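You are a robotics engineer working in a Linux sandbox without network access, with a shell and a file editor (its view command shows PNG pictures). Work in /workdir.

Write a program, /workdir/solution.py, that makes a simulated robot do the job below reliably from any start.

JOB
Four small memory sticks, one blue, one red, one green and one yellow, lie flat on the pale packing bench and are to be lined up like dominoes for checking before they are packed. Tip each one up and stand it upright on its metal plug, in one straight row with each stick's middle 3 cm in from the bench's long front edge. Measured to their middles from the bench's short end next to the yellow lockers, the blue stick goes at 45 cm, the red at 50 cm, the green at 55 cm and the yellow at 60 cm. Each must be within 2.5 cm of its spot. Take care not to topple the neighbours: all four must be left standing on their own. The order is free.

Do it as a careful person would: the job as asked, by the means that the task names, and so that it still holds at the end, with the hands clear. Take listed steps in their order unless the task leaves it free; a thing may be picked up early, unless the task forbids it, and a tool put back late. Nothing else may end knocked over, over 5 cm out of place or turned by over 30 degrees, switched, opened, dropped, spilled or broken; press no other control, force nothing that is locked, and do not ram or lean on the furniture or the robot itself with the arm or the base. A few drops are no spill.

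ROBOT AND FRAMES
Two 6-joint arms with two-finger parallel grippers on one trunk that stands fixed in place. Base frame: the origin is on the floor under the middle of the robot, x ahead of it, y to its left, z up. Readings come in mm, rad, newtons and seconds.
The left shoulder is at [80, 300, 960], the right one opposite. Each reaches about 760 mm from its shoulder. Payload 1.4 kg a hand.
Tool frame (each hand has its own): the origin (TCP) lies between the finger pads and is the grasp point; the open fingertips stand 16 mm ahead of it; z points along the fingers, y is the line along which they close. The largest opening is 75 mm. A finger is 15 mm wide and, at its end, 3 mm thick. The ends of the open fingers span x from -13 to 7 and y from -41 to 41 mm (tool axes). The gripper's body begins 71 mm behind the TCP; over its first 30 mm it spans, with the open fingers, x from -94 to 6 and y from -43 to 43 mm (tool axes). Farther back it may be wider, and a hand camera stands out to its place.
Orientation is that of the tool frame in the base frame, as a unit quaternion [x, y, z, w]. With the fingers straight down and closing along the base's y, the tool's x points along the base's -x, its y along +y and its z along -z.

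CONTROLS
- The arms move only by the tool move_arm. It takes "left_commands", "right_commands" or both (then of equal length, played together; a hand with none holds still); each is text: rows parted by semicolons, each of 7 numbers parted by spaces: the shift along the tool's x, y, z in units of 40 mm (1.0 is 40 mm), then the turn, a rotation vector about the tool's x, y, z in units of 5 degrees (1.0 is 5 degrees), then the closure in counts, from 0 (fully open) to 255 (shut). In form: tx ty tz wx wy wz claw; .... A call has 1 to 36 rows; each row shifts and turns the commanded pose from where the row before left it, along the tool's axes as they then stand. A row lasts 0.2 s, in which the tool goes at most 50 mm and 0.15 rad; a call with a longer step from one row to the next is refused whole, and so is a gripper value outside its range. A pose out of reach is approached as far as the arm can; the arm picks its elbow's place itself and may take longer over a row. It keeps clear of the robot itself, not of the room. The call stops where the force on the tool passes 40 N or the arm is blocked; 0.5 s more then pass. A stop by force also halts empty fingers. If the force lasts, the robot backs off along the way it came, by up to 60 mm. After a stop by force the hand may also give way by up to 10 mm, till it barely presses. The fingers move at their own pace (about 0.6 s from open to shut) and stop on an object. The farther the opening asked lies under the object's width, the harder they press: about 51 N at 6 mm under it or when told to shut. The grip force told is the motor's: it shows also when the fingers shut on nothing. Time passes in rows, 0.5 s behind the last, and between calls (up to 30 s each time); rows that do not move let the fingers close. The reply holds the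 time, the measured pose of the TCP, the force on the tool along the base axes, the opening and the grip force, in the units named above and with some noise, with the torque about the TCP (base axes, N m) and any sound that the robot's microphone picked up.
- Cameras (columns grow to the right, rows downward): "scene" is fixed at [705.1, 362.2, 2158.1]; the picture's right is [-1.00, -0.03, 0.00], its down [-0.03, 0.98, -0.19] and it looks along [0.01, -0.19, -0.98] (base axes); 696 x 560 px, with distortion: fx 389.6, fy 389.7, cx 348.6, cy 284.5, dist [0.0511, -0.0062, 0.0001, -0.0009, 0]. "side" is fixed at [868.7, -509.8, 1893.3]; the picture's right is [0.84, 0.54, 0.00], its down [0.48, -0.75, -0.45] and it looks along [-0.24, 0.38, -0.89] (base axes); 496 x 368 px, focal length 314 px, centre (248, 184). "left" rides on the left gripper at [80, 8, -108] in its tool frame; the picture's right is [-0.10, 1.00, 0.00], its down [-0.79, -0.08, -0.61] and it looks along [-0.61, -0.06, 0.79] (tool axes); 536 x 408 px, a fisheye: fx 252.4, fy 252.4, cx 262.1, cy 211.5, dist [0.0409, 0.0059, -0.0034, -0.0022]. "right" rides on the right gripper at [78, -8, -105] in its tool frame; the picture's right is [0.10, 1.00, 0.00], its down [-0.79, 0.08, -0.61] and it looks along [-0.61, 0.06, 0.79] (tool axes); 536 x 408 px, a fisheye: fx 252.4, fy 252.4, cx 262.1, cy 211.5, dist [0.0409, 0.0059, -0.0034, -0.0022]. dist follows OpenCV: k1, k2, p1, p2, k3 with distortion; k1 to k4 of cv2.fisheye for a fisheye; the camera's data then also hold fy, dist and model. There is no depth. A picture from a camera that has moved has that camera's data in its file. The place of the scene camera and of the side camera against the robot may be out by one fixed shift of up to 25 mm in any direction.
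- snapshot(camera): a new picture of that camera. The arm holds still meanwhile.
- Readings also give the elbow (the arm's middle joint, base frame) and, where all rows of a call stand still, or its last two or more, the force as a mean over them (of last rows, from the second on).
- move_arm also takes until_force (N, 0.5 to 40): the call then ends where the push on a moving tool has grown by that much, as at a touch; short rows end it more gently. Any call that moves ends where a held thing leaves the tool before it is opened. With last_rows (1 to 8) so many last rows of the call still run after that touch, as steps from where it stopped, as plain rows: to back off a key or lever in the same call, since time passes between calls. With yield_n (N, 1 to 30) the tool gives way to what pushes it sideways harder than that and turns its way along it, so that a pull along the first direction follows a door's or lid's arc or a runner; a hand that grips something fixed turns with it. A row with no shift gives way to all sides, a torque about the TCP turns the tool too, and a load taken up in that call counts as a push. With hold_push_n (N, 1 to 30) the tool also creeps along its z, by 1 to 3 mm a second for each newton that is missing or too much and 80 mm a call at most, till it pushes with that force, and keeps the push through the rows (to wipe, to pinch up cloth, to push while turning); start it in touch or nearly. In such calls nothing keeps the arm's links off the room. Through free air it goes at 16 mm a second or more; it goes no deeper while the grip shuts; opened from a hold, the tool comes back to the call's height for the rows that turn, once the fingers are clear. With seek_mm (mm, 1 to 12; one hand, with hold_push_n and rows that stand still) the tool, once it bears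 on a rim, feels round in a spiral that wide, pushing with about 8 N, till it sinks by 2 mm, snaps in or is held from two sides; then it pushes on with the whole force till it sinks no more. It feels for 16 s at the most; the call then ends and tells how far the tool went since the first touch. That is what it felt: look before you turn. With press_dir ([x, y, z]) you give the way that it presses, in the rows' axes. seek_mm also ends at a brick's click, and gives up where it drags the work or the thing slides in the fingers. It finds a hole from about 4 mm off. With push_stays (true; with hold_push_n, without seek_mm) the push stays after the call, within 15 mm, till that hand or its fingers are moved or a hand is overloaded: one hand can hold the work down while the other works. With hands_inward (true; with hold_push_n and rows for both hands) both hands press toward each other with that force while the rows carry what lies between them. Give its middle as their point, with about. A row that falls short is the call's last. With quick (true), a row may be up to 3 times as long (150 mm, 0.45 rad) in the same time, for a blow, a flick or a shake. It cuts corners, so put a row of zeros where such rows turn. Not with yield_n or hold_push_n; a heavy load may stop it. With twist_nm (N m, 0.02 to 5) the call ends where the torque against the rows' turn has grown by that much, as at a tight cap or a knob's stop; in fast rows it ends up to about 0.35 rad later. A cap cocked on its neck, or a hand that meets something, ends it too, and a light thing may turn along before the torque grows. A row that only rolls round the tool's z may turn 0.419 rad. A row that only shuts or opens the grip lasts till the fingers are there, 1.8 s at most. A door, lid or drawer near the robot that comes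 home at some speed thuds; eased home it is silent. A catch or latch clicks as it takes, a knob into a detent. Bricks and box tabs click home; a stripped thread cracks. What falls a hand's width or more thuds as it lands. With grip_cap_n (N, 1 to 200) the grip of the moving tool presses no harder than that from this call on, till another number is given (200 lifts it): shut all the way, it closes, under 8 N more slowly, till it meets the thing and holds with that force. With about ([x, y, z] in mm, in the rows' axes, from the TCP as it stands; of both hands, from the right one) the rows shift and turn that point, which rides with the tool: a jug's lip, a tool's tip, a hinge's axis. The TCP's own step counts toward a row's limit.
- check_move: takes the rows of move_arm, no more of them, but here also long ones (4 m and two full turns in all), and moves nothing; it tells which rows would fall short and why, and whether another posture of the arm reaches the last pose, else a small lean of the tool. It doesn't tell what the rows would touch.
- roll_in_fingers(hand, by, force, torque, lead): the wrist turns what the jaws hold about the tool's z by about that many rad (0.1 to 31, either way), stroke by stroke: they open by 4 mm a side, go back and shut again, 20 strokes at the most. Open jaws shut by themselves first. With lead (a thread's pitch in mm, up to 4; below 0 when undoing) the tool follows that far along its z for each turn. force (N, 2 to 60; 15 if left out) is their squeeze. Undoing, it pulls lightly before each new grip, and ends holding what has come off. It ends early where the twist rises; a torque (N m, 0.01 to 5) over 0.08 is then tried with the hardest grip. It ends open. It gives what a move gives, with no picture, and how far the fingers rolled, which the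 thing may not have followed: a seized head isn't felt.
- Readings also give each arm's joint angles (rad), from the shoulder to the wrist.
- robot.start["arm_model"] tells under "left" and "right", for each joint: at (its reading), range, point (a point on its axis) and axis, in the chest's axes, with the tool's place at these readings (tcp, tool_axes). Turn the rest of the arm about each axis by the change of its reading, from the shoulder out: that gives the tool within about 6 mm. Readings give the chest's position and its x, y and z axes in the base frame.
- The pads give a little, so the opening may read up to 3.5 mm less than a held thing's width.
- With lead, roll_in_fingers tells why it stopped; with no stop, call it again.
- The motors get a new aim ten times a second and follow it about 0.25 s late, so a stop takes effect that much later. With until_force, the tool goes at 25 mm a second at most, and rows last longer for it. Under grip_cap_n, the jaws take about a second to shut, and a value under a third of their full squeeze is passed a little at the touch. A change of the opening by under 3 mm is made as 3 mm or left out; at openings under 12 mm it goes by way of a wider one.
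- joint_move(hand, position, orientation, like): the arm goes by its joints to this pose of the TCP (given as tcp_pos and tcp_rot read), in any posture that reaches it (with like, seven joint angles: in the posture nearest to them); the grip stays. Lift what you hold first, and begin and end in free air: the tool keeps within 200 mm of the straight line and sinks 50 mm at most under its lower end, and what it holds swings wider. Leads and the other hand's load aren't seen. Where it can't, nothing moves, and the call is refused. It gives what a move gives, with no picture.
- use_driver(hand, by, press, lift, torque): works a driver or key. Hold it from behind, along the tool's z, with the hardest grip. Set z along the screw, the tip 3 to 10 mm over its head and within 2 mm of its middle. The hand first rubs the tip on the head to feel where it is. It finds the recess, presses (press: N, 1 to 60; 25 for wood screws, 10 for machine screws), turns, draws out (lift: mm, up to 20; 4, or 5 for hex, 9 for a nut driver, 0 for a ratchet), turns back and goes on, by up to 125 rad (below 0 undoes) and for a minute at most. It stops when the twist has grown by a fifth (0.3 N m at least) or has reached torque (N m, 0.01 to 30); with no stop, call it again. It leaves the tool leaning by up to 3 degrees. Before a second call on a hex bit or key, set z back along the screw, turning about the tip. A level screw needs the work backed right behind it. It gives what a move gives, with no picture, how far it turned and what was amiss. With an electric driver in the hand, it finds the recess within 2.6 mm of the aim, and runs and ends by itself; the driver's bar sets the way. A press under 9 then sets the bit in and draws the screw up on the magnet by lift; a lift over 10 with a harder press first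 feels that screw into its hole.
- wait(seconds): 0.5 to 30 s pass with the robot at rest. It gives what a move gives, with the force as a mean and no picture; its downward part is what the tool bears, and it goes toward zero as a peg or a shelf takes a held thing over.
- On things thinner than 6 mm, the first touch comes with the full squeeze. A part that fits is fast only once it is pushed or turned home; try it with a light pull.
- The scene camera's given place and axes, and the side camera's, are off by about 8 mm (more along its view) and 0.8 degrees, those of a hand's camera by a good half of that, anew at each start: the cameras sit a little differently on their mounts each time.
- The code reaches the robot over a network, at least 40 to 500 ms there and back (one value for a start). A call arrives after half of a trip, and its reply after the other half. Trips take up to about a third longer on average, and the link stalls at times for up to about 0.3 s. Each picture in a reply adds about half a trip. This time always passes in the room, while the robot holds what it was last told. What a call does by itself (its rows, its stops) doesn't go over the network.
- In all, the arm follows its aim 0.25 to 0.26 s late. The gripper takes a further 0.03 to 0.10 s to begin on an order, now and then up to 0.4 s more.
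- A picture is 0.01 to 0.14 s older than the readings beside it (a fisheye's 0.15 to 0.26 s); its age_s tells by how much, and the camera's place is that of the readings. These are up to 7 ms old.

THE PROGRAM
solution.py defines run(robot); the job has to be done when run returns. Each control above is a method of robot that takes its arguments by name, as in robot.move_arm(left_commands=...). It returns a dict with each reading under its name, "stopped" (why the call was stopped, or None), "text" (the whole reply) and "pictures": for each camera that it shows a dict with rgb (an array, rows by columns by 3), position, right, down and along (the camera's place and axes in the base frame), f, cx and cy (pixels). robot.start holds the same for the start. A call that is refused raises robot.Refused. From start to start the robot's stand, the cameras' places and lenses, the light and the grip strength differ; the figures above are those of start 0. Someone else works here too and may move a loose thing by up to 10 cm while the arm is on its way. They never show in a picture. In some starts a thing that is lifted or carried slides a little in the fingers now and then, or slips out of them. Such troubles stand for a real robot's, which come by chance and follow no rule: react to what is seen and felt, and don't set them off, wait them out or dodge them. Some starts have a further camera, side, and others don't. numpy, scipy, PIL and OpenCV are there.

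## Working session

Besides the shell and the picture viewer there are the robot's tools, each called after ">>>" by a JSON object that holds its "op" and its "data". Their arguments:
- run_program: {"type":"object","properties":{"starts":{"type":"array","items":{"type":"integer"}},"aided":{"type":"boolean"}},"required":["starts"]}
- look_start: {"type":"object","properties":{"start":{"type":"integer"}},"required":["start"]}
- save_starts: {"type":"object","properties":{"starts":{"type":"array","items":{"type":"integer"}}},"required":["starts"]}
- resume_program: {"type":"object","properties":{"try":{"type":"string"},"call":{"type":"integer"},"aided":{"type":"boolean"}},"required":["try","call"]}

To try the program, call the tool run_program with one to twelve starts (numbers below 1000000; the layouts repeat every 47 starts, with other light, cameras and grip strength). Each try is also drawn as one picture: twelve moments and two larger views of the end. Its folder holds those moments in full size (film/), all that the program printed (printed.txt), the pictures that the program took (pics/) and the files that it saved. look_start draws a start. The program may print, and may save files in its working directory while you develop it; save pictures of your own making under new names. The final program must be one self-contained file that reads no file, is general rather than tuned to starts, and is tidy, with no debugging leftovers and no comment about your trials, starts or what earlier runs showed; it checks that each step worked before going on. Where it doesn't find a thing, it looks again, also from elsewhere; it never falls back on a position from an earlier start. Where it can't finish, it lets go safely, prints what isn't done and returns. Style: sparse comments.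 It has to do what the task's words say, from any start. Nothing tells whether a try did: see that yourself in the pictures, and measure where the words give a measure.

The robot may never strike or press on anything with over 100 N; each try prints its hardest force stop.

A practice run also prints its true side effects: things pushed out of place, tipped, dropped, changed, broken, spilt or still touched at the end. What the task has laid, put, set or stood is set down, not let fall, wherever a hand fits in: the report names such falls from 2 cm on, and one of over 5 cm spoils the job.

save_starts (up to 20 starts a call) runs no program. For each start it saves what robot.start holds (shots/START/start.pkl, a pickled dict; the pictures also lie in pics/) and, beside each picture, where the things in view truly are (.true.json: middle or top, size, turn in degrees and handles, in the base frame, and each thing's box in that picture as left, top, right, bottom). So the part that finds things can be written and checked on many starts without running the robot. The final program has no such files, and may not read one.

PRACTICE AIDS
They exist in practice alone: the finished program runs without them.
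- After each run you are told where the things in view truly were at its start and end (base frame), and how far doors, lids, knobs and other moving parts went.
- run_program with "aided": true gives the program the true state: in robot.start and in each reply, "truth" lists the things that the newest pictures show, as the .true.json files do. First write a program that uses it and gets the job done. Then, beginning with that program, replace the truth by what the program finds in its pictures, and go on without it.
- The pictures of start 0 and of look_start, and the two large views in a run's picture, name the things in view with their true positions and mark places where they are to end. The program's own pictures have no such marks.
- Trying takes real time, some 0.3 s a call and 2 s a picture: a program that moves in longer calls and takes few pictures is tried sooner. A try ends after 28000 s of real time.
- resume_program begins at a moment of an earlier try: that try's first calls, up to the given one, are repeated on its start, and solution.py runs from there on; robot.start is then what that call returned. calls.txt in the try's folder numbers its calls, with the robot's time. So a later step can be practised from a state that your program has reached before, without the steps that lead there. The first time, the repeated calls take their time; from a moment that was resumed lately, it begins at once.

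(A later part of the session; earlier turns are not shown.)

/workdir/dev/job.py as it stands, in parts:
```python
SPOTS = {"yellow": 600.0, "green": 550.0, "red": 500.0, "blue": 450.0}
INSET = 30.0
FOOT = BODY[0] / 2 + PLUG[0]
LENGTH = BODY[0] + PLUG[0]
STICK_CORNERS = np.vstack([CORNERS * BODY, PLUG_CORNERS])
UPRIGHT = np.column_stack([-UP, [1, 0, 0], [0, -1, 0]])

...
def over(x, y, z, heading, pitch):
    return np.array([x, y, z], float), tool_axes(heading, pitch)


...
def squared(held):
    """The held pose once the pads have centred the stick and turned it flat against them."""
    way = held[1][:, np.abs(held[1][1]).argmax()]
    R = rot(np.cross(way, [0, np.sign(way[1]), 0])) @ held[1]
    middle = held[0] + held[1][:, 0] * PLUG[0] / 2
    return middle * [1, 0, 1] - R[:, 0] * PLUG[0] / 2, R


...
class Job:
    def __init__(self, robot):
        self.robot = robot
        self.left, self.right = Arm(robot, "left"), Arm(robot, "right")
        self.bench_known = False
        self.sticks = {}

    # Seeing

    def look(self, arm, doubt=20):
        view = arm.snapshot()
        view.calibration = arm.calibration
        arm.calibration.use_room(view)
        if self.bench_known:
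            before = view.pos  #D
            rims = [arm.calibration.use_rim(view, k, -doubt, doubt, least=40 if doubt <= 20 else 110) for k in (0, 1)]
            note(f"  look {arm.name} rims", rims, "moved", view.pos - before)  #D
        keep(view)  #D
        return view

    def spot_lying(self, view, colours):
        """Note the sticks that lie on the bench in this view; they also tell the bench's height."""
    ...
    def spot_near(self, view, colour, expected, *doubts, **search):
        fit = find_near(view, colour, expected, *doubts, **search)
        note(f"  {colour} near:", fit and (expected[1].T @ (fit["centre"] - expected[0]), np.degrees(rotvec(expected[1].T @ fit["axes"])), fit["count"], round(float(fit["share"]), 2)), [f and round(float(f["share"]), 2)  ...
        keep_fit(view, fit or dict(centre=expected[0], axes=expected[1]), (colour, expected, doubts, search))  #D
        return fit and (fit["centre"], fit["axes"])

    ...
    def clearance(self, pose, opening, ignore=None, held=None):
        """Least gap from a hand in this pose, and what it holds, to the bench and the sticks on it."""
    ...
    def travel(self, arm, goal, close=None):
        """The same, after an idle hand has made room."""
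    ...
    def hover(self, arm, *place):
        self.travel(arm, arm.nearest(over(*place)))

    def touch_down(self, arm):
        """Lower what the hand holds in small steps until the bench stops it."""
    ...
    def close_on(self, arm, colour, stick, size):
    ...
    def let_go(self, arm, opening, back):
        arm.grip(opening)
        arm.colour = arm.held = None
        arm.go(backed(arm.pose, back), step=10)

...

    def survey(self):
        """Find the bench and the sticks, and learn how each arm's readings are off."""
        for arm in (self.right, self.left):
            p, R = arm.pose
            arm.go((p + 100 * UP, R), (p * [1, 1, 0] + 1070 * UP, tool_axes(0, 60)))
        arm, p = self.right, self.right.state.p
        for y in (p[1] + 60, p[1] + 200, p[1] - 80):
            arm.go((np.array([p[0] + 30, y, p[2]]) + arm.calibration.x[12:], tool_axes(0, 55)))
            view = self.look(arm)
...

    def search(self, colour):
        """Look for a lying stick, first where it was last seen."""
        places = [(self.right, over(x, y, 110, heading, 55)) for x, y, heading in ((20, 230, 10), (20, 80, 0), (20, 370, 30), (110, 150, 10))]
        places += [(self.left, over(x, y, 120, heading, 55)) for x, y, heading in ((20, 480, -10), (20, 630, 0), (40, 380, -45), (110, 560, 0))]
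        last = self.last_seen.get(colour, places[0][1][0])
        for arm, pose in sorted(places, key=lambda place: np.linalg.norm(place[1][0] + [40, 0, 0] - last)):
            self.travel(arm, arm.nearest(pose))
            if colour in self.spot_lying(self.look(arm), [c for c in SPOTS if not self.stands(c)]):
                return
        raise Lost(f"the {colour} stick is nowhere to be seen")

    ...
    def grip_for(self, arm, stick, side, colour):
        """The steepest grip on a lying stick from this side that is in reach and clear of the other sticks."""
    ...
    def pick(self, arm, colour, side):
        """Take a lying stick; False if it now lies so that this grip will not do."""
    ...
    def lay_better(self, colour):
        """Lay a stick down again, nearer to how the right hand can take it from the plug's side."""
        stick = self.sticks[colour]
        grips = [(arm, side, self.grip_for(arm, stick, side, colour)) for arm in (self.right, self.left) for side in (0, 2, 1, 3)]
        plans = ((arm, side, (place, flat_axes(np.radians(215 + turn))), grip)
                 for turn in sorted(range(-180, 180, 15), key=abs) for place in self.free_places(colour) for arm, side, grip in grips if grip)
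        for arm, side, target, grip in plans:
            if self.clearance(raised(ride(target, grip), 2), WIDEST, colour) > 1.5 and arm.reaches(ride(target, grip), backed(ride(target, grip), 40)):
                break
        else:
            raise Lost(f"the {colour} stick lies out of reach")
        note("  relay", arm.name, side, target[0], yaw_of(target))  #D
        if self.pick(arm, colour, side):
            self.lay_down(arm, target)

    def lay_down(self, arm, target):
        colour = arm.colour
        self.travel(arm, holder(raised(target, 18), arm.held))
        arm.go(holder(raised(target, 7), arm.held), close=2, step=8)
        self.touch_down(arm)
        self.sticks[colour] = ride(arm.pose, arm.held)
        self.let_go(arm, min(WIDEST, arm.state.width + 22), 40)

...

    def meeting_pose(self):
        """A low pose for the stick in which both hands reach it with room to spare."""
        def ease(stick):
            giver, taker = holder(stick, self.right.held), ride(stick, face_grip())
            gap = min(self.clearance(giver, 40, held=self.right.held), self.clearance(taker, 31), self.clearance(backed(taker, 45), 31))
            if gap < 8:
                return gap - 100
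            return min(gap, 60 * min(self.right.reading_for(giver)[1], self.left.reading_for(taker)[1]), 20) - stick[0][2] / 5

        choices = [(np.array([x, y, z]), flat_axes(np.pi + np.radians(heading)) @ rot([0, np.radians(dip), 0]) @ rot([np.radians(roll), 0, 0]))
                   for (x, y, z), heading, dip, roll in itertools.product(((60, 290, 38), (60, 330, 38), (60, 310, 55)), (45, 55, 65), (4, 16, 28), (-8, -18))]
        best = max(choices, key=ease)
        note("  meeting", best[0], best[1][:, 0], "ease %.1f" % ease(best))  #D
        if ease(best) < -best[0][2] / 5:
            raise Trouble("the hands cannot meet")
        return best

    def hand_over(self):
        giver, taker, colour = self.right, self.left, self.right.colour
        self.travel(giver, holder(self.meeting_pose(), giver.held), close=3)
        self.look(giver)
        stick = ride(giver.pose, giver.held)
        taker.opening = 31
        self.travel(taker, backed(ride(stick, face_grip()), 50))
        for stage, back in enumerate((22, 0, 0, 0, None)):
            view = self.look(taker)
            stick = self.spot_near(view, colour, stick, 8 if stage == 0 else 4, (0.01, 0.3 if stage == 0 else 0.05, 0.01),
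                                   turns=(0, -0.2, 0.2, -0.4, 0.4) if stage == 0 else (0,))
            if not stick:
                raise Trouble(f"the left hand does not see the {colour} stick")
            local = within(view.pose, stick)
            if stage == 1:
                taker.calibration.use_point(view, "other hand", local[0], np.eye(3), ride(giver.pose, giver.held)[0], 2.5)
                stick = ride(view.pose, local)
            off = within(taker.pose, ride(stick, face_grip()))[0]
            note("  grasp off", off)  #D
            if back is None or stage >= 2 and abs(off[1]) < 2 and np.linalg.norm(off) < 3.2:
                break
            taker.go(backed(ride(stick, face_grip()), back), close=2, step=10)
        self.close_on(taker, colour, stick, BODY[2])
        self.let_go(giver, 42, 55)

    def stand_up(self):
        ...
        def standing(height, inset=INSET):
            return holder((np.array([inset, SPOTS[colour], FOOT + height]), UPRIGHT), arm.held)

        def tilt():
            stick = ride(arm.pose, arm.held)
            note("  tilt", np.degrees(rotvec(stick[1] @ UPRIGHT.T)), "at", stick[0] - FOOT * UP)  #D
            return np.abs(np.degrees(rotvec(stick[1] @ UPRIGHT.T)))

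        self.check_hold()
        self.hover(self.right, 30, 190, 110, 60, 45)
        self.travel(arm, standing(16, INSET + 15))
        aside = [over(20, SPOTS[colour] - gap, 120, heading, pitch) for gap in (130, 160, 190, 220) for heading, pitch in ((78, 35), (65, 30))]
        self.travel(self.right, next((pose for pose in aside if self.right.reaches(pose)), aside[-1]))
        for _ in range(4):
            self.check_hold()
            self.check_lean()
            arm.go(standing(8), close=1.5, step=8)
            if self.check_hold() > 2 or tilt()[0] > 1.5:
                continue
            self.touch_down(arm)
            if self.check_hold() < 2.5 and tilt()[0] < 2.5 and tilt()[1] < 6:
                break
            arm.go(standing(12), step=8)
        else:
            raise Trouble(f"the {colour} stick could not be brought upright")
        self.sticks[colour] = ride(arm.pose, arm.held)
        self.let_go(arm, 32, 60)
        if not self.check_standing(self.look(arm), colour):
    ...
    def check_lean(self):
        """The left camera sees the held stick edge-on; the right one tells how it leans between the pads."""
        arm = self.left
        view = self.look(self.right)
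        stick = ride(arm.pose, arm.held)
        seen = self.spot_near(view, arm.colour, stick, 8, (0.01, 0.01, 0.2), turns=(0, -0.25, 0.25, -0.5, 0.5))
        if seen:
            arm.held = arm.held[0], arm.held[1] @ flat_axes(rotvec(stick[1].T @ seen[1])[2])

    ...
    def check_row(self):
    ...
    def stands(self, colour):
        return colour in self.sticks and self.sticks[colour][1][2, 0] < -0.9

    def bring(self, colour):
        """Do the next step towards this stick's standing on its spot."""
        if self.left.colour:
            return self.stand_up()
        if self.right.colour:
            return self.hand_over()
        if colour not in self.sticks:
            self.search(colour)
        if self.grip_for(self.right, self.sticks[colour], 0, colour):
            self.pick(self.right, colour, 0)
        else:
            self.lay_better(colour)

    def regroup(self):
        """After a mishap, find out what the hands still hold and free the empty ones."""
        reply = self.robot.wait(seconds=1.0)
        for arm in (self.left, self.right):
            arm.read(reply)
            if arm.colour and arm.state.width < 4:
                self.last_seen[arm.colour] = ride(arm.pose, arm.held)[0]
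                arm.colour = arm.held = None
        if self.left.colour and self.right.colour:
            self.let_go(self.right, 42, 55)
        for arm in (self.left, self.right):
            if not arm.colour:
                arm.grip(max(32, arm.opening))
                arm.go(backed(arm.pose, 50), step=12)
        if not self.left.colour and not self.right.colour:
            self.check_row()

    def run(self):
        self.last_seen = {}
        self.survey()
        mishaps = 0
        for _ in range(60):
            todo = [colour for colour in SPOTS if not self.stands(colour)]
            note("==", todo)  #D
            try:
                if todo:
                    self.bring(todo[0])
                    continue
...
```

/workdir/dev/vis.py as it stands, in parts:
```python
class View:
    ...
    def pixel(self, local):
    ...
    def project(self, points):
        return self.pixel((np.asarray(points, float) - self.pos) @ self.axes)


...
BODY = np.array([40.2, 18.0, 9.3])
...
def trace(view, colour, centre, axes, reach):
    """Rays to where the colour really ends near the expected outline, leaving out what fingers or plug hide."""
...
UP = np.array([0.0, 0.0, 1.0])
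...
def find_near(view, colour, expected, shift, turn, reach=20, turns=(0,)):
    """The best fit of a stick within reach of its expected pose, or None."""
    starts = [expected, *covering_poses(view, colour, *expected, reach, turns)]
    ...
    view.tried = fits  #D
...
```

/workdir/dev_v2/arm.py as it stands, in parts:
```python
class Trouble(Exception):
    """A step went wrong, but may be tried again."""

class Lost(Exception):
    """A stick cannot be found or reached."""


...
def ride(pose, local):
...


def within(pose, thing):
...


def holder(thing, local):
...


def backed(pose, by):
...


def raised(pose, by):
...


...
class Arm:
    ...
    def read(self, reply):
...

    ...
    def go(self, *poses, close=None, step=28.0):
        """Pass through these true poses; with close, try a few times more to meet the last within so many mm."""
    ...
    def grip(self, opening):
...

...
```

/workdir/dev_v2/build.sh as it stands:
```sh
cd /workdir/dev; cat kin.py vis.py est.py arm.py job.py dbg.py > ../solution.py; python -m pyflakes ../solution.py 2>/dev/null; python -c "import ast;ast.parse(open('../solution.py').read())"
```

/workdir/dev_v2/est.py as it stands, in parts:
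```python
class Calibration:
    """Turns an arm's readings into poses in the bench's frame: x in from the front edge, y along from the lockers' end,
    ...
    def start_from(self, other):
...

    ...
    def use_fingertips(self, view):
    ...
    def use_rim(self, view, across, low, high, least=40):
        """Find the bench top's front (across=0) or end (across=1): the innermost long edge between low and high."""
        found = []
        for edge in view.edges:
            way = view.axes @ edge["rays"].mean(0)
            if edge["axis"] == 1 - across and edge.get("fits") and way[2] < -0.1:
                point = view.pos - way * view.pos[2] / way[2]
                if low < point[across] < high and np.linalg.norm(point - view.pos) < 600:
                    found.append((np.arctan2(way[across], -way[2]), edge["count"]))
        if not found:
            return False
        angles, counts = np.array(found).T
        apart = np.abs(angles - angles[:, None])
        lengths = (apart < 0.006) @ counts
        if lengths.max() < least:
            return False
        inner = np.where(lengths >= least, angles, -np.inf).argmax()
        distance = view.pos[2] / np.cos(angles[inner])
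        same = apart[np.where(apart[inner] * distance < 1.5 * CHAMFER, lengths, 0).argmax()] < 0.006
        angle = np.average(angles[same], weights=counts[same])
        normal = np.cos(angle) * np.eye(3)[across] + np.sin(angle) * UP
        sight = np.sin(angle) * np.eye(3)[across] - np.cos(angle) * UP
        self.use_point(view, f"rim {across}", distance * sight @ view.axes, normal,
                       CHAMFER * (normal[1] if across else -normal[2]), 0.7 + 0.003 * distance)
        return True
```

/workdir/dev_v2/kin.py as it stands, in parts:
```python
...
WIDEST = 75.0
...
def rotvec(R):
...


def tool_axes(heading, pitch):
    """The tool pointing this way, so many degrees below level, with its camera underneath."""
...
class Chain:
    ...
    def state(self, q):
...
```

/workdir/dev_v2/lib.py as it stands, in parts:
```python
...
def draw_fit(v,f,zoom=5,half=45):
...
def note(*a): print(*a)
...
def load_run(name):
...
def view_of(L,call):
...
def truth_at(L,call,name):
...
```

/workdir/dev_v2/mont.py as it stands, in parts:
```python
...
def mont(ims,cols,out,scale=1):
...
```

```bash
cd /workdir/dev; python - <<'E'
s=open('est.py').read()
s=s.replace('''                if low < point[across] < high and np.linalg.norm(point - view.pos) < 600:''','''                if low < point[across] < high and np.linalg.norm(point - view.pos) < 600 and (across == 0 or point[0] > 0):''')
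open('est.py','w').write(s)

s=open('job.py').read()
def rep(a,b):
    global s
    assert a in s, a
    s=s.replace(a,b)
def between_(a,b,new):
    global s
    i=s.index(a); j=s.index(b,i) if b else len(s)
    s=s[:i]+new+s[j:]
rep('''        self.bench_known = False
        self.sticks = {}

''','''        self.bench_known = False
        self.sticks, self.last_seen = {}, {}
        self.failed_meeting = None

''')
rep('''            rims = [arm.calibration.use_rim(view, k, -doubt, doubt, least=40 if doubt <= 20 else 110) for k in (0, 1)]
            note(f"  look {arm.name} rims", rims, "moved", view.pos - before)  #D''','''            view.rims = [arm.calibration.use_rim(view, k, -doubt, doubt, least=40 if doubt <= 20 else 110) for k in (0, 1)]
            note(f"  look {arm.name} rims", view.rims, "moved", view.pos - before)  #D''')
between_('    def survey(self):','    def search(self, colour):','''    def find_bench(self):
        """Find the bench's corner beside the sticks with the right hand's camera, and confirm it from nearer by."""
        arm, home = self.right, self.right.state.p
        for aside, pitch in ((60, 55), (200, 55), (-80, 55), (130, 45), (0, 45), (300, 50)):
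            arm.calibration, self.bench_known, self.sticks = Calibration(), False, {}
            arm.go((home + [30, aside, 0], tool_axes(0, pitch)))
            view = self.look(arm)
            arm.calibration.use_fingertips(view)
            if len(self.spot_lying(view, SPOTS)) < 2:
                continue
            nearest = np.min([centre for centre, _ in self.sticks.values()], 0)
            if not all(arm.calibration.use_rim(view, k, nearest[k] - 250, nearest[k] - 15) for k in (0, 1)):
                continue
            self.bench_known, self.sticks = True, {}
            self.spot_lying(view, SPOTS)
            arm.go(arm.nearest(over(30, 170, 95, 10, 55)))
            view = self.look(arm)
            arm.calibration.use_fingertips(view)
            if self.spot_lying(view, SPOTS) and all(view.rims):
                return
        raise Lost("the bench's corner and the sticks were not found")

    def survey(self):
        """Find the bench and the sticks, and learn how each arm's readings are off."""
        for arm in (self.right, self.left):
            p, R = arm.pose
            arm.go((p + 100 * UP, R), (p + 185 * UP, tool_axes(0, 60)))
        self.find_bench()
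        self.right.go(self.right.nearest(over(-20, 80, 110, 0, 55)))
        arm, rims_seen = self.left, 0
        arm.calibration.start_from(self.right.calibration)
        for place in ((0, 560, 160, 0, 55), (10, 350, 130, -55, 45), (30, 520, 70, 0, 42), (-20, 480, 110, -20, 55), (0, 620, 110, 10, 50)):
            self.hover(arm, *place)
            view = self.look(arm, doubt=80 if rims_seen < 2 else 20)
            arm.calibration.use_fingertips(view)
            if place[1] < 400:
                known = dict(self.sticks)
                self.spot_lying(view, SPOTS)
                self.sticks.update(known)
            rims_seen += view.rims[0]
            if rims_seen == 3:
                return
        raise Lost("the left hand's camera does not find the bench's front edge")

''')
between_('    def lay_down(self, arm, target):','    def meeting_pose(self):','''    def put_down(self, arm):
        """Set what the hand holds on the bench below it."""
        colour = arm.colour
        arm.go(raised(arm.pose, 7 - self.clearance(arm.pose, arm.span, held=arm.held)), step=8)
        self.touch_down(arm)
        self.last_seen[colour] = ride(arm.pose, arm.held)[0]
        self.sticks[colour] = ride(arm.pose, arm.held)
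        self.let_go(arm, min(WIDEST, arm.state.width + 22), 40)
        del self.sticks[colour]

    def check_hold(self):
        """See how the stick sits in the left hand now, and how far it has slid."""
        arm, before = self.left, self.left.held
        view = self.look(arm)
        seen = self.spot_near(view, arm.colour, ride(arm.pose, arm.held), 6, (0.01, 0.01, 0.01))
        if arm.state.width < 4:
            raise Trouble(f"the {arm.colour} stick has left the left hand")
        if seen:
            arm.held = squared(within(arm.pose, (seen[0], ride(arm.pose, before)[1])))
        note("  held", within(ride(arm.pose, arm.held), arm.pose)[0], "width", arm.state.width)  #D
        return np.linalg.norm(arm.held[0] - before[0])

''')
rep('''            self.lay_down(arm, target)
''','''            self.travel(arm, holder(raised(target, 18), arm.held))
            self.put_down(arm)
''')
rep('''for (x, y, z), heading, dip, roll in itertools.product(((60, 290, 38), (60, 330, 38), (60, 310, 55)), (45, 55, 65), (4, 16, 28), (-8, -18))]''','''for (x, y, z), heading, dip, roll in itertools.product(MEETING_PLACES, (45, 55, 65), (4, 16, 28), (-8, -18))
                   if y != self.failed_meeting]''')
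rep('''INSET = 30.0
''','''INSET = 30.0
TOLERANCE = 25.0
MEETING_PLACES = (60, 290, 38), (60, 330, 38), (60, 310, 55), (50, 360, 42), (65, 260, 42)
PATIENCE = 6
''')
rep('''        self.travel(giver, holder(self.meeting_pose(), giver.held), close=3)
''','''        meeting = self.meeting_pose()
        self.failed_meeting = meeting[0][1]
        self.travel(giver, holder(meeting, giver.held), close=3)
''')
rep('''        self.close_on(taker, colour, stick, BODY[2])
''','''        self.close_on(taker, colour, stick, BODY[2])
        self.failed_meeting = None
''')
between_('        for _ in range(4):\n            self.check_hold()','        self.sticks[colour] = ride(arm.pose, arm.held)\n        self.let_go(arm, 32, 60)','''        self.check_hold()
        for _ in range(6):
            arm.go(standing(8), close=1.5, step=8)
            if not upright(2, 1.5, 3):
                continue
            self.touch_down(arm)
            if upright(3, 2.5, 6):
                break
            arm.go(raised(arm.pose, 10), step=8)
        else:
            raise Trouble(f"the {colour} stick could not be brought upright")
''')
between_('        def tilt():','        self.check_hold()\n        self.hover(self.right, 30','''        def upright(slide, sideways, inwards):
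            slid = self.check_hold()
            self.check_lean()
            stick = ride(arm.pose, arm.held)
            tilt = np.abs(np.degrees(rotvec(stick[1] @ UPRIGHT.T)))
            note("  tilt", np.degrees(rotvec(stick[1] @ UPRIGHT.T)), "at", stick[0] - FOOT * UP)  #D
            return slid < slide and tilt[0] < sideways and tilt[1] < inwards

''')
rep('''stick, 8, (0.01, 0.01, 0.2), turns=''','''stick, 5, (0.01, 0.01, 0.2), turns=''')
between_('    def bring(self, colour):',None,'''    def bring(self, colour):
        """Do the next step towards this stick's standing on its spot."""
        left, right = self.left, self.right
        if left.colour and abs(left.held[1][1, 2]) > 0.7:
            self.stand_up()
        elif right.colour and right.held[1][2, 0] < -0.2:
            self.hand_over()
        elif left.colour or right.colour:
            self.put_down(left if left.colour else right)
        elif colour not in self.sticks:
            self.search(colour)
        elif self.grip_for(right, self.sticks[colour], 0, colour):
            self.pick(right, colour, 0)
        else:
            self.lay_better(colour)

    def regroup(self):
        """After a mishap, find out what the hands still hold and free the empty ones."""
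        reply = self.robot.wait(seconds=1.0)
        for arm in (self.left, self.right):
            arm.read(reply)
            if arm.colour and arm.state.width < 4:
                self.last_seen[arm.colour] = ride(arm.pose, arm.held)[0]
                arm.colour = arm.held = None
        if self.left.colour and self.right.colour:
            self.let_go(self.right, 42, 55)
        for arm in (self.left, self.right):
            if not arm.colour:
                arm.grip(max(32, arm.opening))
                arm.go(backed(arm.pose, 50), step=12)
        if not self.left.colour and not self.right.colour:
            self.check_row()

    def work(self):
        mishaps, shaken, checked = dict.fromkeys(SPOTS, 0), False, False
        for _ in range(100):
            todo = [colour for colour in SPOTS if not self.stands(colour) and mishaps[colour] < PATIENCE]
            arm = self.left if self.left.colour else self.right
            colour = arm.colour or next(iter(todo), None)
            note("==", colour, todo)  #D
            try:
                if shaken:
                    shaken = False
                    self.regroup()
                elif colour in todo:
                    checked = False
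                    self.bring(colour)
                elif colour:
                    self.put_down(arm)
                elif checked:
                    return
                else:
                    checked = True
                    self.check_row()
            except Trouble as trouble:
                print(trouble)
                note("TROUBLE", trouble)  #D
                shaken = True
                if colour:
                    mishaps[colour] += PATIENCE / 2 if isinstance(trouble, Lost) else 1

    def report(self):
        for colour, spot in SPOTS.items():
            if not self.stands(colour):
                print(f"Not done: the {colour} stick is not standing.")
            elif np.linalg.norm(self.sticks[colour][0][:2] - [INSET, spot]) > TOLERANCE:
                print(f"Not done: the {colour} stick stands off its spot.")


def run(robot):
    job = Job(robot)
    try:
        job.survey()
        job.work()
    except Trouble as trouble:
        print(trouble)
    job.report()
''')
open('job.py','w').write(s)
s=open('arm.py').read()
s=s.replace('''class Lost(Exception):
    """A stick cannot be found or reached."""''','''class Lost(Trouble):
    """Something cannot be found or reached."""''')
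open('arm.py','w').write(s)
E
sh build.sh; grep -n "1070\|185" job.py; python - <<'E'
import pickle,glob
z=[pickle.load(open(f,'rb'))['right_tcp_pos'] for f in sorted(glob.glob('/workdir/shots/*/start.pkl'))]
import numpy as np
print(np.min(z,0),np.max(z,0))
E
```

```text
204:            arm.go((p + 100 * UP, R), (p + 185 * UP, tool_axes(0, 60)))
[ 393.5 -303.5  884. ] [ 400.6 -297.7  890. ]
```

>>> {"op": "run_program", "data": {"starts": [1,2,4,7,8,9,10,11,12,13,14,15], "aided": true}}

```text
start 1: the program ran to its end; ended at 435 s after 307 calls; force stops 0; side effects: none; picture: runs/012_start1/film.png
truly, at the start (base frame, mm): yellow memory stick middle [584.0, -101.0, 914.0], turned 110.0 degrees; packing bench top top [830.0, 250.0, 910.0], turned 90.0 degrees; green memory stick middle [584.0, -151.0, 914.0], turned 110.0 degrees; red memory stick middle [584.0, -201.0, 914.0], turned 110.0 degrees; blue memory stick middle [584.0, -251.0, 914.0], turned 110.0 degrees; marker pen middle [650.0, 500.0, 919.0], turned 90.0 degrees
truly, at the end (base frame, mm): yellow memory stick middle [563.0, 241.0, 936.0], turned 180.0 degrees; packing bench top top [830.0, 250.0, 910.0], turned 90.0 degrees; green memory stick middle [560.0, 188.0, 936.0], turned 180.0 degrees; red memory stick middle [563.0, 137.0, 936.0], turned 180.0 degrees; blue memory stick middle [561.0, 90.0, 936.0], turned 180.0 degrees; marker pen middle [650.0, 500.0, 919.0], turned 90.0 degrees

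start 2: the program ran to its end; ended at 351 s after 267 calls; force stops 0; side effects: none; picture: runs/012_start2/film.png
truly, at the start (base frame, mm): yellow memory stick middle [534.0, -101.0, 914.0], turned 110.0 degrees; packing bench top top [780.0, 250.0, 910.0], turned 90.0 degrees; green memory stick middle [534.0, -151.0, 914.0], turned 110.0 degrees; red memory stick middle [534.0, -201.0, 914.0], turned 110.0 degrees; blue memory stick middle [534.0, -251.0, 914.0], turned 110.0 degrees; marker pen middle [600.0, 500.0, 919.0], turned 90.0 degrees
truly, at the end (base frame, mm): yellow memory stick middle [512.0, 241.0, 936.0], turned -180.0 degrees; packing bench top top [780.0, 250.0, 910.0], turned 90.0 degrees; green memory stick middle [512.0, 189.0, 936.0], turned 179.0 degrees; red memory stick middle [510.0, 137.0, 936.0], turned 179.0 degrees; blue memory stick middle [515.0, 87.0, 936.0], turned 180.0 degrees; marker pen middle [600.0, 500.0, 919.0], turned 90.0 degrees

start 4: the program ran to its end; ended at 378 s after 294 calls; force stops 0; side effects: none; picture: runs/012_start4/film.png
truly, at the start (base frame, mm): yellow memory stick middle [584.0, -101.0, 914.0], turned 110.0 degrees; packing bench top top [830.0, 250.0, 910.0], turned 90.0 degrees; green memory stick middle [584.0, -151.0, 914.0], turned 110.0 degrees; red memory stick middle [584.0, -201.0, 914.0], turned 110.0 degrees; blue memory stick middle [584.0, -251.0, 914.0], turned 110.0 degrees; marker pen middle [650.0, 500.0, 919.0], turned 90.0 degrees
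truly, at the end (base frame, mm): yellow memory stick middle [562.0, 244.0, 936.0], turned 180.0 degrees; packing bench top top [830.0, 250.0, 910.0], turned 90.0 degrees; green memory stick middle [565.0, 192.0, 936.0], turned 180.0 degrees; red memory stick middle [561.0, 142.0, 936.0], turned 180.0 degrees; blue memory stick middle [563.0, 90.0, 936.0], turned 180.0 degrees; marker pen middle [650.0, 500.0, 919.0], turned 90.0 degrees
truly, parts that move: kit cabinet cap drawer slides from 0 (shut) to 156 (open) mm: 0 at the start, 0 to 0 on the way, 0 at the end; kit cabinet axle bearing drawer slides from 0 (shut) to 156 (open) mm: 0 at the start, 0 to 0 on the way, 0 at the end

start 7: the program ran to its end; ended at 344 s after 270 calls; force stops 0; side effects: none; picture: runs/012_start7/film.png
truly, at the start (base frame, mm): yellow memory stick middle [584.0, -101.0, 914.0], turned 110.0 degrees; packing bench top top [830.0, 250.0, 910.0], turned 90.0 degrees; green memory stick middle [584.0, -151.0, 914.0], turned 110.0 degrees; red memory stick middle [584.0, -201.0, 914.0], turned 110.0 degrees; blue memory stick middle [584.0, -251.0, 914.0], turned 110.0 degrees; marker pen middle [650.0, 500.0, 919.0], turned 90.0 degrees
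truly, at the end (base frame, mm): yellow memory stick middle [562.0, 240.0, 936.0], turned -180.0 degrees; packing bench top top [830.0, 250.0, 910.0], turned 90.0 degrees; green memory stick middle [562.0, 189.0, 936.0], turned -180.0 degrees; red memory stick middle [558.0, 137.0, 936.0], turned 180.0 degrees; blue memory stick middle [563.0, 85.0, 936.0], turned -180.0 degrees; marker pen middle [650.0, 500.0, 919.0], turned 90.0 degrees
truly, parts that move: kit cabinet cap drawer slides from 0 (shut) to 156 (open) mm: 0 at the start, 0 to 0 on the way, 0 at the end; kit cabinet axle bearing drawer slides from 0 (shut) to 156 (open) mm: 0 at the start, 0 to 0 on the way, 0 at the end

start 8: the program ran to its end; ended at 348 s after 247 calls; force stops 0; side effects: none; picture: runs/012_start8/film.png
truly, at the start (base frame, mm): yellow memory stick middle [534.0, -101.0, 914.0], turned 110.0 degrees; packing bench top top [780.0, 250.0, 910.0], turned 90.0 degrees; green memory stick middle [534.0, -151.0, 914.0], turned 110.0 degrees; red memory stick middle [534.0, -201.0, 914.0], turned 110.0 degrees; blue memory stick middle [534.0, -251.0, 914.0], turned 110.0 degrees; marker pen middle [600.0, 500.0, 919.0], turned 90.0 degrees
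truly, at the end (base frame, mm): yellow memory stick middle [512.0, 240.0, 936.0], turned -180.0 degrees; packing bench top top [780.0, 250.0, 910.0], turned 90.0 degrees; green memory stick middle [509.0, 190.0, 936.0], turned 180.0 degrees; red memory stick middle [513.0, 139.0, 936.0], turned 180.0 degrees; blue memory stick middle [510.0, 89.0, 936.0], turned 180.0 degrees; marker pen middle [600.0, 500.0, 919.0], turned 90.0 degrees

start 9: the program ran to its end; ended at 321 s after 245 calls; force stops 0; side effects: none; picture: runs/012_start9/film.png
truly, at the start (base frame, mm): yellow memory stick middle [534.0, -151.0, 914.0], turned 110.0 degrees; packing bench top top [780.0, 200.0, 910.0], turned 90.0 degrees; green memory stick middle [534.0, -201.0, 914.0], turned 110.0 degrees; red memory stick middle [534.0, -251.0, 914.0], turned 110.0 degrees; blue memory stick middle [534.0, -301.0, 914.0], turned 110.0 degrees; marker pen middle [600.0, 450.0, 919.0], turned 90.0 degrees; packing list middle [650.0, 650.0, 910.0], its own corners [[761.0, 585.0, 910.0], [748.0, 733.0, 910.0], [539.0, 715.0, 911.0], [552.0, 567.0, 911.0]], 100% lying open
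truly, at the end (base frame, mm): yellow memory stick middle [513.0, 195.0, 936.0], turned -180.0 degrees; packing bench top top [780.0, 200.0, 910.0], turned 90.0 degrees; green memory stick middle [515.0, 140.0, 936.0], turned -180.0 degrees; red memory stick middle [514.0, 87.0, 936.0], turned -180.0 degrees; blue memory stick middle [515.0, 37.0, 936.0], turned -180.0 degrees; marker pen middle [600.0, 450.0, 919.0], turned 90.0 degrees

start 10: the program ran to its end; ended at 329 s after 260 calls; force stops 0; side effects: none; picture: runs/012_start10/film.png
truly, at the start (base frame, mm): yellow memory stick middle [584.0, -101.0, 914.0], turned 110.0 degrees; packing bench top top [830.0, 250.0, 910.0], turned 90.0 degrees; green memory stick middle [584.0, -151.0, 914.0], turned 110.0 degrees; red memory stick middle [584.0, -201.0, 914.0], turned 110.0 degrees; blue memory stick middle [584.0, -251.0, 914.0], turned 110.0 degrees; marker pen middle [650.0, 500.0, 919.0], turned 90.0 degrees
truly, at the end (base frame, mm): yellow memory stick middle [561.0, 244.0, 936.0], turned -180.0 degrees; packing bench top top [830.0, 250.0, 910.0], turned 90.0 degrees; green memory stick middle [560.0, 194.0, 936.0], turned 180.0 degrees; red memory stick middle [563.0, 142.0, 936.0], turned 180.0 degrees; blue memory stick middle [564.0, 92.0, 936.0], turned 180.0 degrees; marker pen middle [650.0, 500.0, 919.0], turned 90.0 degrees
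the left hand does not see the yellow stick

start 11: the program ran to its end; ended at 319 s after 246 calls; force stops 0; side effects: none; picture: runs/012_start11/film.png
truly, at the start (base frame, mm): yellow memory stick middle [534.0, -101.0, 914.0], turned 110.0 degrees; packing bench top top [780.0, 250.0, 910.0], turned 90.0 degrees; green memory stick middle [534.0, -151.0, 914.0], turned 110.0 degrees; red memory stick middle [534.0, -201.0, 914.0], turned 110.0 degrees; blue memory stick middle [534.0, -251.0, 914.0], turned 110.0 degrees; marker pen middle [600.0, 500.0, 919.0], turned 90.0 degrees
truly, at the end (base frame, mm): yellow memory stick middle [512.0, 243.0, 936.0], turned -180.0 degrees; packing bench top top [780.0, 250.0, 910.0], turned 90.0 degrees; green memory stick middle [511.0, 192.0, 936.0], turned 180.0 degrees; red memory stick middle [512.0, 142.0, 936.0], turned 180.0 degrees; blue memory stick middle [512.0, 90.0, 936.0], turned 180.0 degrees; marker pen middle [600.0, 500.0, 919.0], turned 90.0 degrees
truly, parts that move: kit cabinet cap drawer slides from 0 (shut) to 156 (open) mm: 0 at the start, 0 to 0 on the way, 0 at the end; kit cabinet axle bearing drawer slides from 0 (shut) to 156 (open) mm: 0 at the start, 0 to 0 on the way, 0 at the end

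start 12: the program ran to its end; ended at 415 s after 254 calls; force stops 0; side effects: none; picture: runs/012_start12/film.png
truly, at the start (base frame, mm): yellow memory stick middle [534.0, -151.0, 914.0], turned 110.0 degrees; packing bench top top [780.0, 200.0, 910.0], turned 90.0 degrees; green memory stick middle [534.0, -201.0, 914.0], turned 110.0 degrees; red memory stick middle [534.0, -251.0, 914.0], turned 110.0 degrees; blue memory stick middle [534.0, -301.0, 914.0], turned 110.0 degrees; marker pen middle [600.0, 450.0, 919.0], turned 90.0 degrees; packing list middle [650.0, 650.0, 910.0], its own corners [[761.0, 585.0, 910.0], [748.0, 733.0, 910.0], [539.0, 715.0, 911.0], [552.0, 567.0, 911.0]], 100% lying open
truly, at the end (base frame, mm): yellow memory stick middle [508.0, 205.0, 936.0], turned -180.0 degrees; packing bench top top [780.0, 200.0, 910.0], turned 90.0 degrees; green memory stick middle [509.0, 144.0, 936.0], turned 180.0 degrees; red memory stick middle [511.0, 94.0, 936.0], turned -180.0 degrees; blue memory stick middle [508.0, 39.0, 936.0], turned 180.0 degrees; marker pen middle [600.0, 450.0, 919.0], turned 90.0 degrees

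start 13: the program ran to its end; ended at 308 s after 239 calls; force stops 0; side effects: none; picture: runs/012_start13/film.png
truly, at the start (base frame, mm): yellow memory stick middle [584.0, -101.0, 914.0], turned 110.0 degrees; packing bench top top [830.0, 250.0, 910.0], turned 90.0 degrees; green memory stick middle [584.0, -151.0, 914.0], turned 110.0 degrees; red memory stick middle [584.0, -201.0, 914.0], turned 110.0 degrees; blue memory stick middle [584.0, -251.0, 914.0], turned 110.0 degrees; marker pen middle [650.0, 500.0, 919.0], turned 90.0 degrees
truly, at the end (base frame, mm): yellow memory stick middle [558.0, 248.0, 936.0], turned -180.0 degrees; packing bench top top [830.0, 250.0, 910.0], turned 90.0 degrees; green memory stick middle [559.0, 195.0, 936.0], turned 180.0 degrees; red memory stick middle [559.0, 143.0, 936.0], turned 180.0 degrees; blue memory stick middle [564.0, 92.0, 936.0], turned -180.0 degrees; marker pen middle [650.0, 500.0, 919.0], turned 90.0 degrees

start 14: the program ran to its end; ended at 314 s after 239 calls; force stops 0; side effects: none; picture: runs/012_start14/film.png
truly, at the start (base frame, mm): yellow memory stick middle [534.0, -101.0, 914.0], turned 110.0 degrees; packing bench top top [780.0, 250.0, 910.0], turned 90.0 degrees; green memory stick middle [534.0, -151.0, 914.0], turned 110.0 degrees; red memory stick middle [534.0, -201.0, 914.0], turned 110.0 degrees; blue memory stick middle [534.0, -251.0, 914.0], turned 110.0 degrees; marker pen middle [600.0, 500.0, 919.0], turned 90.0 degrees
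truly, at the end (base frame, mm): yellow memory stick middle [512.0, 243.0, 936.0], turned 180.0 degrees; packing bench top top [780.0, 250.0, 910.0], turned 90.0 degrees; green memory stick middle [513.0, 190.0, 936.0], turned 180.0 degrees; red memory stick middle [511.0, 141.0, 936.0], turned 179.0 degrees; blue memory stick middle [512.0, 91.0, 936.0], turned 180.0 degrees; marker pen middle [600.0, 500.0, 919.0], turned 90.0 degrees

start 15: the program ran to its end; ended at 516 s after 388 calls; force stops 0; side effects: none; picture: runs/012_start15/film.png
truly, at the start (base frame, mm): yellow memory stick middle [534.0, -151.0, 914.0], turned 110.0 degrees; packing bench top top [780.0, 200.0, 910.0], turned 90.0 degrees; green memory stick middle [534.0, -201.0, 914.0], turned 110.0 degrees; red memory stick middle [534.0, -251.0, 914.0], turned 110.0 degrees; blue memory stick middle [534.0, -301.0, 914.0], turned 110.0 degrees; marker pen middle [600.0, 450.0, 919.0], turned 90.0 degrees; packing list middle [650.0, 650.0, 910.0], its own corners [[761.0, 585.0, 910.0], [748.0, 733.0, 910.0], [539.0, 715.0, 911.0], [552.0, 567.0, 911.0]], 100% lying open
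truly, at the end (base frame, mm): yellow memory stick middle [509.0, 195.0, 936.0], turned -180.0 degrees; packing bench top top [780.0, 200.0, 910.0], turned 90.0 degrees; green memory stick middle [513.0, 142.0, 936.0], turned -180.0 degrees; red memory stick middle [511.0, 90.0, 936.0], turned 180.0 degrees; blue memory stick middle [510.0, 39.0, 936.0], turned 180.0 degrees; marker pen middle [600.0, 450.0, 919.0], turned 90.0 degrees
the red stick could not be brought upright
the red stick could not be brought upright
```

```bash
cd /workdir/runs; grep -H "TROUBLE\|STOPPED\|TEXT\|relay\|None" 012_*/notes.txt | cut -c1-200; echo; awk '$1>=190 && $1<=300' 012_start15/notes.txt | grep -v "down\|look\|travel" | cut -c1-190 | head -90
```

```text
012_start1/notes.txt:201   red near: None [0.32, 0.32, 0.37, 0.38, 0.35, 0.32]
012_start1/notes.txt:224   red near: None [0.62, 0.59, 0.56, 0.6, 0.43, 0.62]
012_start1/notes.txt:304 == None []
012_start1/notes.txt:307 == None []
012_start10/notes.txt:32   yellow near: None [0.68, 0.68, 0.67, 0.66, 0.67]
012_start10/notes.txt:32 TROUBLE the left hand does not see the yellow stick
012_start10/notes.txt:123   green near: None [0.48, 0.48, 0.48, 0.49, 0.48, 0.49]
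012_start10/notes.txt:181   red near: None [0.54, 0.62, 0.66, 0.47, 0.66, 0.43]
012_start10/notes.txt:257 == None []
012_start10/notes.txt:260 == None []
012_start11/notes.txt:243 == None []
012_start11/notes.txt:246 == None []
012_start12/notes.txt:251 == None []
012_start12/notes.txt:254   yellow near: (array([  0.1,  -2.5, -12.8]), array([-0.9,  0.1, -0. ]), 81, 1.0) [None, 1.0]
012_start12/notes.txt:254 == None []
012_start13/notes.txt:165   red near: None [0.51, 0.52, 0.53, 0.51, 0.54, 0.54]
012_start13/notes.txt:236 == None []
012_start13/notes.txt:239 == None []
012_start14/notes.txt:236 == None []
012_start14/notes.txt:239 == None []
012_start15/notes.txt:236 TROUBLE the red stick could not be brought upright
012_start15/notes.txt:287 TROUBLE the red stick could not be brought upright
012_start15/notes.txt:385 == None []
012_start15/notes.txt:388 == None []
012_start2/notes.txt:264 == None []
012_start2/notes.txt:267 == None []
012_start4/notes.txt:112   green near: None [0.52, 0.49, 0.52, 0.51, 0.5, 0.52]
012_start4/notes.txt:291 == None []
012_start4/notes.txt:294 == None []
012_start7/notes.txt:100   green near: None [0.5, 0.45, 0.47, 0.48, 0.49, 0.5]
012_start7/notes.txt:267 == None []
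012_start7/notes.txt:270 == None []
012_start8/notes.txt:244 == None []
012_start8/notes.txt:247 == None []
012_start9/notes.txt:242 == None []
012_start9/notes.txt:245   yellow near: (array([ 0.2, -1.9, -8.5]), array([-1.1,  0.3,  0.1]), 80, 1.0) [None, 1.0]
012_start9/notes.txt:245 == None []

190    left go [ 30.3 496.9  47.1] miss [ 3.  -2.   5.8] [-0.5 -1.   0. ] tries -1
191    left go [ 31.2 496.1  47.3] miss [ 0.9 -0.8  1.3] [-0.4 -0.4 -0. ] tries -1
192   red near: (array([-0.4, -0.1, -0.1]), array([ 0.6, -0.2,  0.2]), 82, 0.95) [0.95, 0.95]
192   held [-16.3  -2.2  -0. ] width 8.0
193   red near: (array([-4.7, -5.5, 11. ]), array([ 0., -0.,  7.]), 36, 0.73) [0.69, 0.73, 0.7, 0.72, 0.73, 0.7]
193   tilt [-0.6 -8.4 -0. ] at [ 33.9 495.9  -0.9]
194    left go [ 30.9 496.5  53.5] miss [-0.3  0.4 -3.9] [ 0.3  0.3 -0. ] tries -1
198    left go [ 28.7 499.4  55. ] miss [-1.1 -0.6 -1.4] [-0.   0.3 -0.1] tries 2
199   red near: (array([ 1.1,  1.9, -0.2]), array([ 0.1, -0.3, -0. ]), 81, 0.94) [0.94, 0.94]
199   held [-17.6  -2.1   0. ] width 8.0
200   red near: (array([-3. , -5.3,  6. ]), array([-0. ,  0. , -7.2]), 43, 0.8) [0.8, 0.8, 0.8, 0.8, 0.8, 0.8]
200   tilt [-0.   7.5 -0.1] at [ 30.7 499.4   5.5]
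203    left go [ 25.6 500.3  55.7] miss [-0.1  0.3 -1.4] [0.2 0.1 0.1] tries 2
204   red near: (array([-0.4, -1.9,  0.1]), array([ 0.6, -0.2,  0.2]), 83, 0.95) [0.95, 0.95]
204   held [-16.8  -2.4  -0. ] width 8.0
205   red near: (array([-2.3, -4.9,  7.7]), array([ 0. , -0. ,  6.5]), 43, 0.83) [0.8, 0.8, 0.8, 0.8, 0.8, 0.83]
205   tilt [ 0.2 -6.4  0.1] at [ 28.  500.3   7. ]
209    left go [ 29.1 499.5  55.3] miss [-0.4 -0.5 -1.6] [-0.   0.1 -0.1] tries 2
210   red near: (array([ 0.6,  1.5, -0.1]), array([ 0.1, -0.3, -0. ]), 81, 0.94) [0.94, 0.94]
210   held [-17.6  -2.   -0. ] width 8.0
211    moving [-0.9 -1.   0.4]
213    moving [ 1.3  0.6 -0.8]
215   red near: (array([-3.3, -5.4,  7.5]), array([-0. ,  0. , -4.6]), 37, 0.71) [0.7, 0.68, 0.68, 0.68, 0.71, 0.68]
215   tilt [-0.   4.7 -0.1] at [ 31.  499.5   5.8]
219    left go [ 25.9 500.   55.2] miss [-0.7 -0.  -2.1] [ 0.1  0.1 -0.1] tries 2
220   red near: (array([-0.7, -0.8, -0.1]), array([ 0.4, -0.2,  0.1]), 82, 0.95) [0.95, 0.95]
220   held [-16.6  -2.6   0. ] width 8.0
221   red near: (array([-3.3, -4.3,  8.3]), array([0. , 0. , 0.5]), 41, 0.79) [0.77, 0.77, 0.79, 0.79, 0.79, 0.79]
221   tilt [ 0.1 -0.4 -0.1] at [ 28.4 500.    6.7]
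222    left go [ 25.9 499.6  52.6] miss [-0.  -0.4 -0.6] [-0.2 -0.  -0.1] tries -1
223    left go [ 26.1 500.5  51.5] miss [0.2 0.5 0.3] [-0.1 -0.3 -0. ] tries -1
224    left go [ 25.9 500.   48.8] miss [ 0.1  0.  -0.4] [0.1 0.1 0. ] tries -1
225    left go [ 26.  499.8  48.9] miss [ 0.2 -0.2  1.7] [0.1 0.  0. ] tries -1
226    left go [ 27.6 499.3  47.1] miss [ 1.7 -0.7  2. ] [-0.3 -0.5  0. ] tries -1
227    left go [ 28.3 498.9  47. ] miss [ 2.4 -1.   3.9] [-0.4 -0.8  0.1] tries -1
228    left go [ 30.1 498.4  46.4] miss [ 4.2 -1.5  5.4] [-0.6 -1.5  0. ] tries -1
229    left go [ 31.6 497.7  47.3] miss [ 1.5 -0.6  2. ] [-0.3 -0.4  0.1] tries -1
230   red near: (array([ 0.1, -0.3, -0.1]), array([ 0.4, -0.2,  0.1]), 82, 0.95) [0.95, 0.95]
230   held [-16.7  -2.1   0. ] width 8.0
231   red near: (array([-3.4, -5.2,  8. ]), array([ 0. , -0. ,  4.8]), 40, 0.78) [0.78, 0.78, 0.78, 0.78, 0.78, 0.78]
231   tilt [-0.8 -7.1  0.1] at [ 34.4 497.5  -1.2]
232    left go [ 31.1 497.8  53. ] miss [-0.5  0.1 -4.4] [0.2 0.4 0.1] tries -1
234    left go [ 28.5 499.4  56. ] miss [-0.8 -0.6 -0.8] [0.  0.2 0.2] tries 1
235   red near: (array([1. , 1.2, 0. ]), array([ 0.1, -0.3, -0. ]), 81, 0.94) [0.94, 0.94]
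235   held [-17.9  -1.9   0. ] width 8.0
236   red near: (array([-4.3, -5.5,  9.2]), array([ 0. , -0. , -6.5]), 41, 0.77) [0.77, 0.77, 0.77, 0.76, 0.77, 0.77]
236   tilt [0.  6.7 0.2] at [ 30.3 499.4   6.2]
236 TROUBLE the red stick could not be brought upright
236 == red ['red', 'blue']
239    right go [ 13.5 332.8 147.8] miss [ 0.8  0.4 -1.5] [-0.1  0.2 -0.2] tries -1
239 == red ['red', 'blue']
240   red near: (array([-0.8, -1.4, -0.3]), array([ 0.5, -0.1,  0.1]), 82, 0.95) [0.95, 0.95]
240   held [-16.7  -2.5   0. ] width 8.0
241    right go [ 31.9 190.3 110.6] miss [2.  0.3 0.5] [-0.  -0.6  0. ] tries -1
242    left go [ 41.9 498.8  61.3] miss [-0.6 -1.2 -3.3] [-0.1  0.4  0. ] tries -1
243    right go [ 21.2 371.3 120.5] miss [1.2 1.3 0.4] [ 0.2 -0.1 -0.2] tries -1
244   red near: (array([-0.6, -0.2, -0.7]), array([ 0.5, -0.2,  0.2]), 83, 0.95) [0.95, 0.95]
244   held [-16.1  -2.3  -0. ] width 8.0
248    left go [ 27.1 500.4  54.6] miss [-0.6  0.4 -1.5] [0.2 0.3 0. ] tries 2
249   red near: (array([ 0.4, -0.1, -0. ]), array([ 0.5, -0.2,  0.2]), 82, 0.94) [0.94, 0.94]
249   held [-16.5  -2.2  -0. ] width 8.0
250   red near: (array([-2.9, -4.7,  8. ]), array([ 0. , -0. ,  2.8]), 40, 0.78) [0.78, 0.71, 0.78, 0.78, 0.71, 0.76]
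250   tilt [ 0.2 -2.5 -0. ] at [ 29.2 500.5   6.2]
251    left go [ 27.2 500.7  51.2] miss [ 0.1  0.3 -1.4] [ 0.1 -0.1  0.2] tries -1
252    left go [ 27.  500.1  51.2] miss [-0.1 -0.3  0.7] [ 0.  -0.1  0. ] tries -1
253    left go [ 27.2 500.4  47.1] miss [ 0.1  0.  -1.4] [ 0.  -0.1  0. ] tries -1
254    left go [ 27.5 500.2  47.6] miss [ 0.4 -0.2  1.1] [-0.1 -0.2 -0. ] tries -1
255    left go [ 28.9 498.4  46.9] miss [ 1.8 -2.   2.4] [-0.3 -0.6  0. ] tries -1
256    left go [ 30.8 499.7  46.9] miss [ 3.7 -0.6  4.6] [-0.6 -1.  -0. ] tries -1
257    left go [ 30.3 497.6  46.6] miss [ 3.2 -2.7  6.2] [-0.5 -1.4  0.1] tries -1
258    left go [ 31.1 497.3  47.4] miss [ 0.8 -0.3  1.9] [-0.2 -0.3  0.1] tries -1
259   red near: (array([ 0.3,  0.9, -0.2]), array([ 0.4, -0.2,  0.1]), 81, 0.95) [0.95, 0.95]
259   held [-16.9  -2.3   0. ] width 8.0
260   red near: (array([-4.8, -5.9,  9.9]), array([ 0. , -0. ,  3.6]), 44, 0.83) [0.81, 0.83, 0.83, 0.81, 0.81, 0.83]
260   tilt [-0.4 -7.7  0.1] at [ 34.6 497.2  -1.1]
261    left go [ 31.  497.9  54.7] miss [-0.1  0.6 -2.8] [0.2 0.4 0.1] tries -1
265    left go [ 29.3 499.   55.7] miss [ 0.5 -1.  -1.1] [-0.1  0.1 -0.1] tries 2
266   red near: (array([0.6, 0.8, 0.2]), array([ 0.1, -0.3, -0. ]), 81, 0.95) [0.95, 0.95]
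266   held [-17.6  -2.   -0. ] width 8.0
267   red near: (array([-2.9, -5.5,  6.4]), array([-0. , -0. , -6.7]), 42, 0.78) [0.78, 0.78, 0.78, 0.78, 0.78, 0.78]
267   tilt [-0.1  6.8 -0.1] at [ 31.2 498.9   6.2]
271    left go [ 25.8 499.   55.6] miss [-0.1 -1.  -1.5] [ 0.1  0.  -0. ] tries 2
272   red near: (array([-0.6, -1.5, -0.2]), array([ 0.5, -0.2,  0.2]), 83, 0.95) [0.95, 0.95]
272   held [-16.6  -2.5  -0. ] width 8.0
273   red near: (array([-3.1, -5.2,  8.4]), array([0. , 0. , 5.7]), 44, 0.83) [0.83, 0.83, 0.83, 0.83, 0.83, 0.83]
273   tilt [ 0.1 -5.7 -0. ] at [ 28.4 499.1   7.1]
275    left go [ 29.1 498.8  56. ] miss [-0.  -1.2 -0.7] [-0.1  0.   0. ] tries 1
276   red near: (array([ 0.6,  1.1, -0.3]), array([ 0.1, -0.2, -0. ]), 81, 0.95) [0.95, 0.95]
276   held [-17.4  -2.   -0. ] width 8.0
277   red near: (array([-2.7, -5.3,  5.6]), array([-0. ,  0. , -5.6]), 43, 0.81) [0.81, 0.81, 0.81, 0.81, 0.81, 0.81]
```

```bash
cd /workdir/dev; cat > show2.py <<'E'
from lib import *
# RUN:call ... draws the fits, with trace points
ims=[]
for a in sys.argv[1:]:
    run,c=a.split(':'); c=int(c); L=load_run(run); v=view_of(L,c)
    for f in L['fits']:
        if f['call']==c and f.get('args'):
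            v.pos,v.axes=f['pos'],f['cam']; colour,exp,d,k=f['args']
            g=find_near(v,colour,exp,*d,**k) or max([t for t in v.tried if t],key=lambda t:t['share']*t['count'])
            half=38 if np.linalg.norm(g['centre']-v.pos)>150 else 66; z=7 if half==38 else 4
            im=draw_fit(v,g,z,half)
            P,O,W,rays,n=trace(v,colour,g['centre'],g['axes'],2)
            x0=v.project(g['centre']).round().astype(int)-half
            for p in v.pixel(rays@v.axes): cv2.circle(im,tuple((((p-x0)+.5)*z).astype(int)),2,(0,0,0),-1)
            print(a,colour,exp[1].T@(g['centre']-exp[0]),np.degrees(rotvec(exp[1].T@g['axes'])),g['count'],round(g['share'],2),[t.get('tilt') for t in truth_at(L,c,colour)])
            ims.append(cv2.resize(im,(400,400),interpolation=cv2.INTER_AREA))
mont(ims,4,'../m1.png')
E
python show2.py 012_start15:193 012_start15:200 012_start15:205 012_start1:201 012_start1:224 012_start10:32 012_start10:123 012_start10:181 012_start13:165 012_start4:112 012_start7:100 012_start12:254
```

```text
012_start15:193 red [-4.66 -5.54 10.97] [ 0.02 -0.02  7.02] 36 0.73 [2]
012_start15:200 red [-2.99 -5.28  5.97] [-0.02  0.01 -7.21] 43 0.8 [7]
012_start15:205 red [-2.31 -4.88  7.73] [ 0.02 -0.    6.48] 43 0.83 [0]Traceback (most recent call last):
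  File "/workdir/dev/show2.py", line 5, in <module>
    run,c=a.split(':'); c=int(c); L=load_run(run); v=view_of(L,c)
                                                     ~~~~~~~^^^^^
  File "/workdir/dev/lib.py", line 36, in view_of
    v=View(loadpic(L['file'][call])); w=L['V'].get(call)
                   ~~~~~~~~~^^^^^^
KeyError: 224
```

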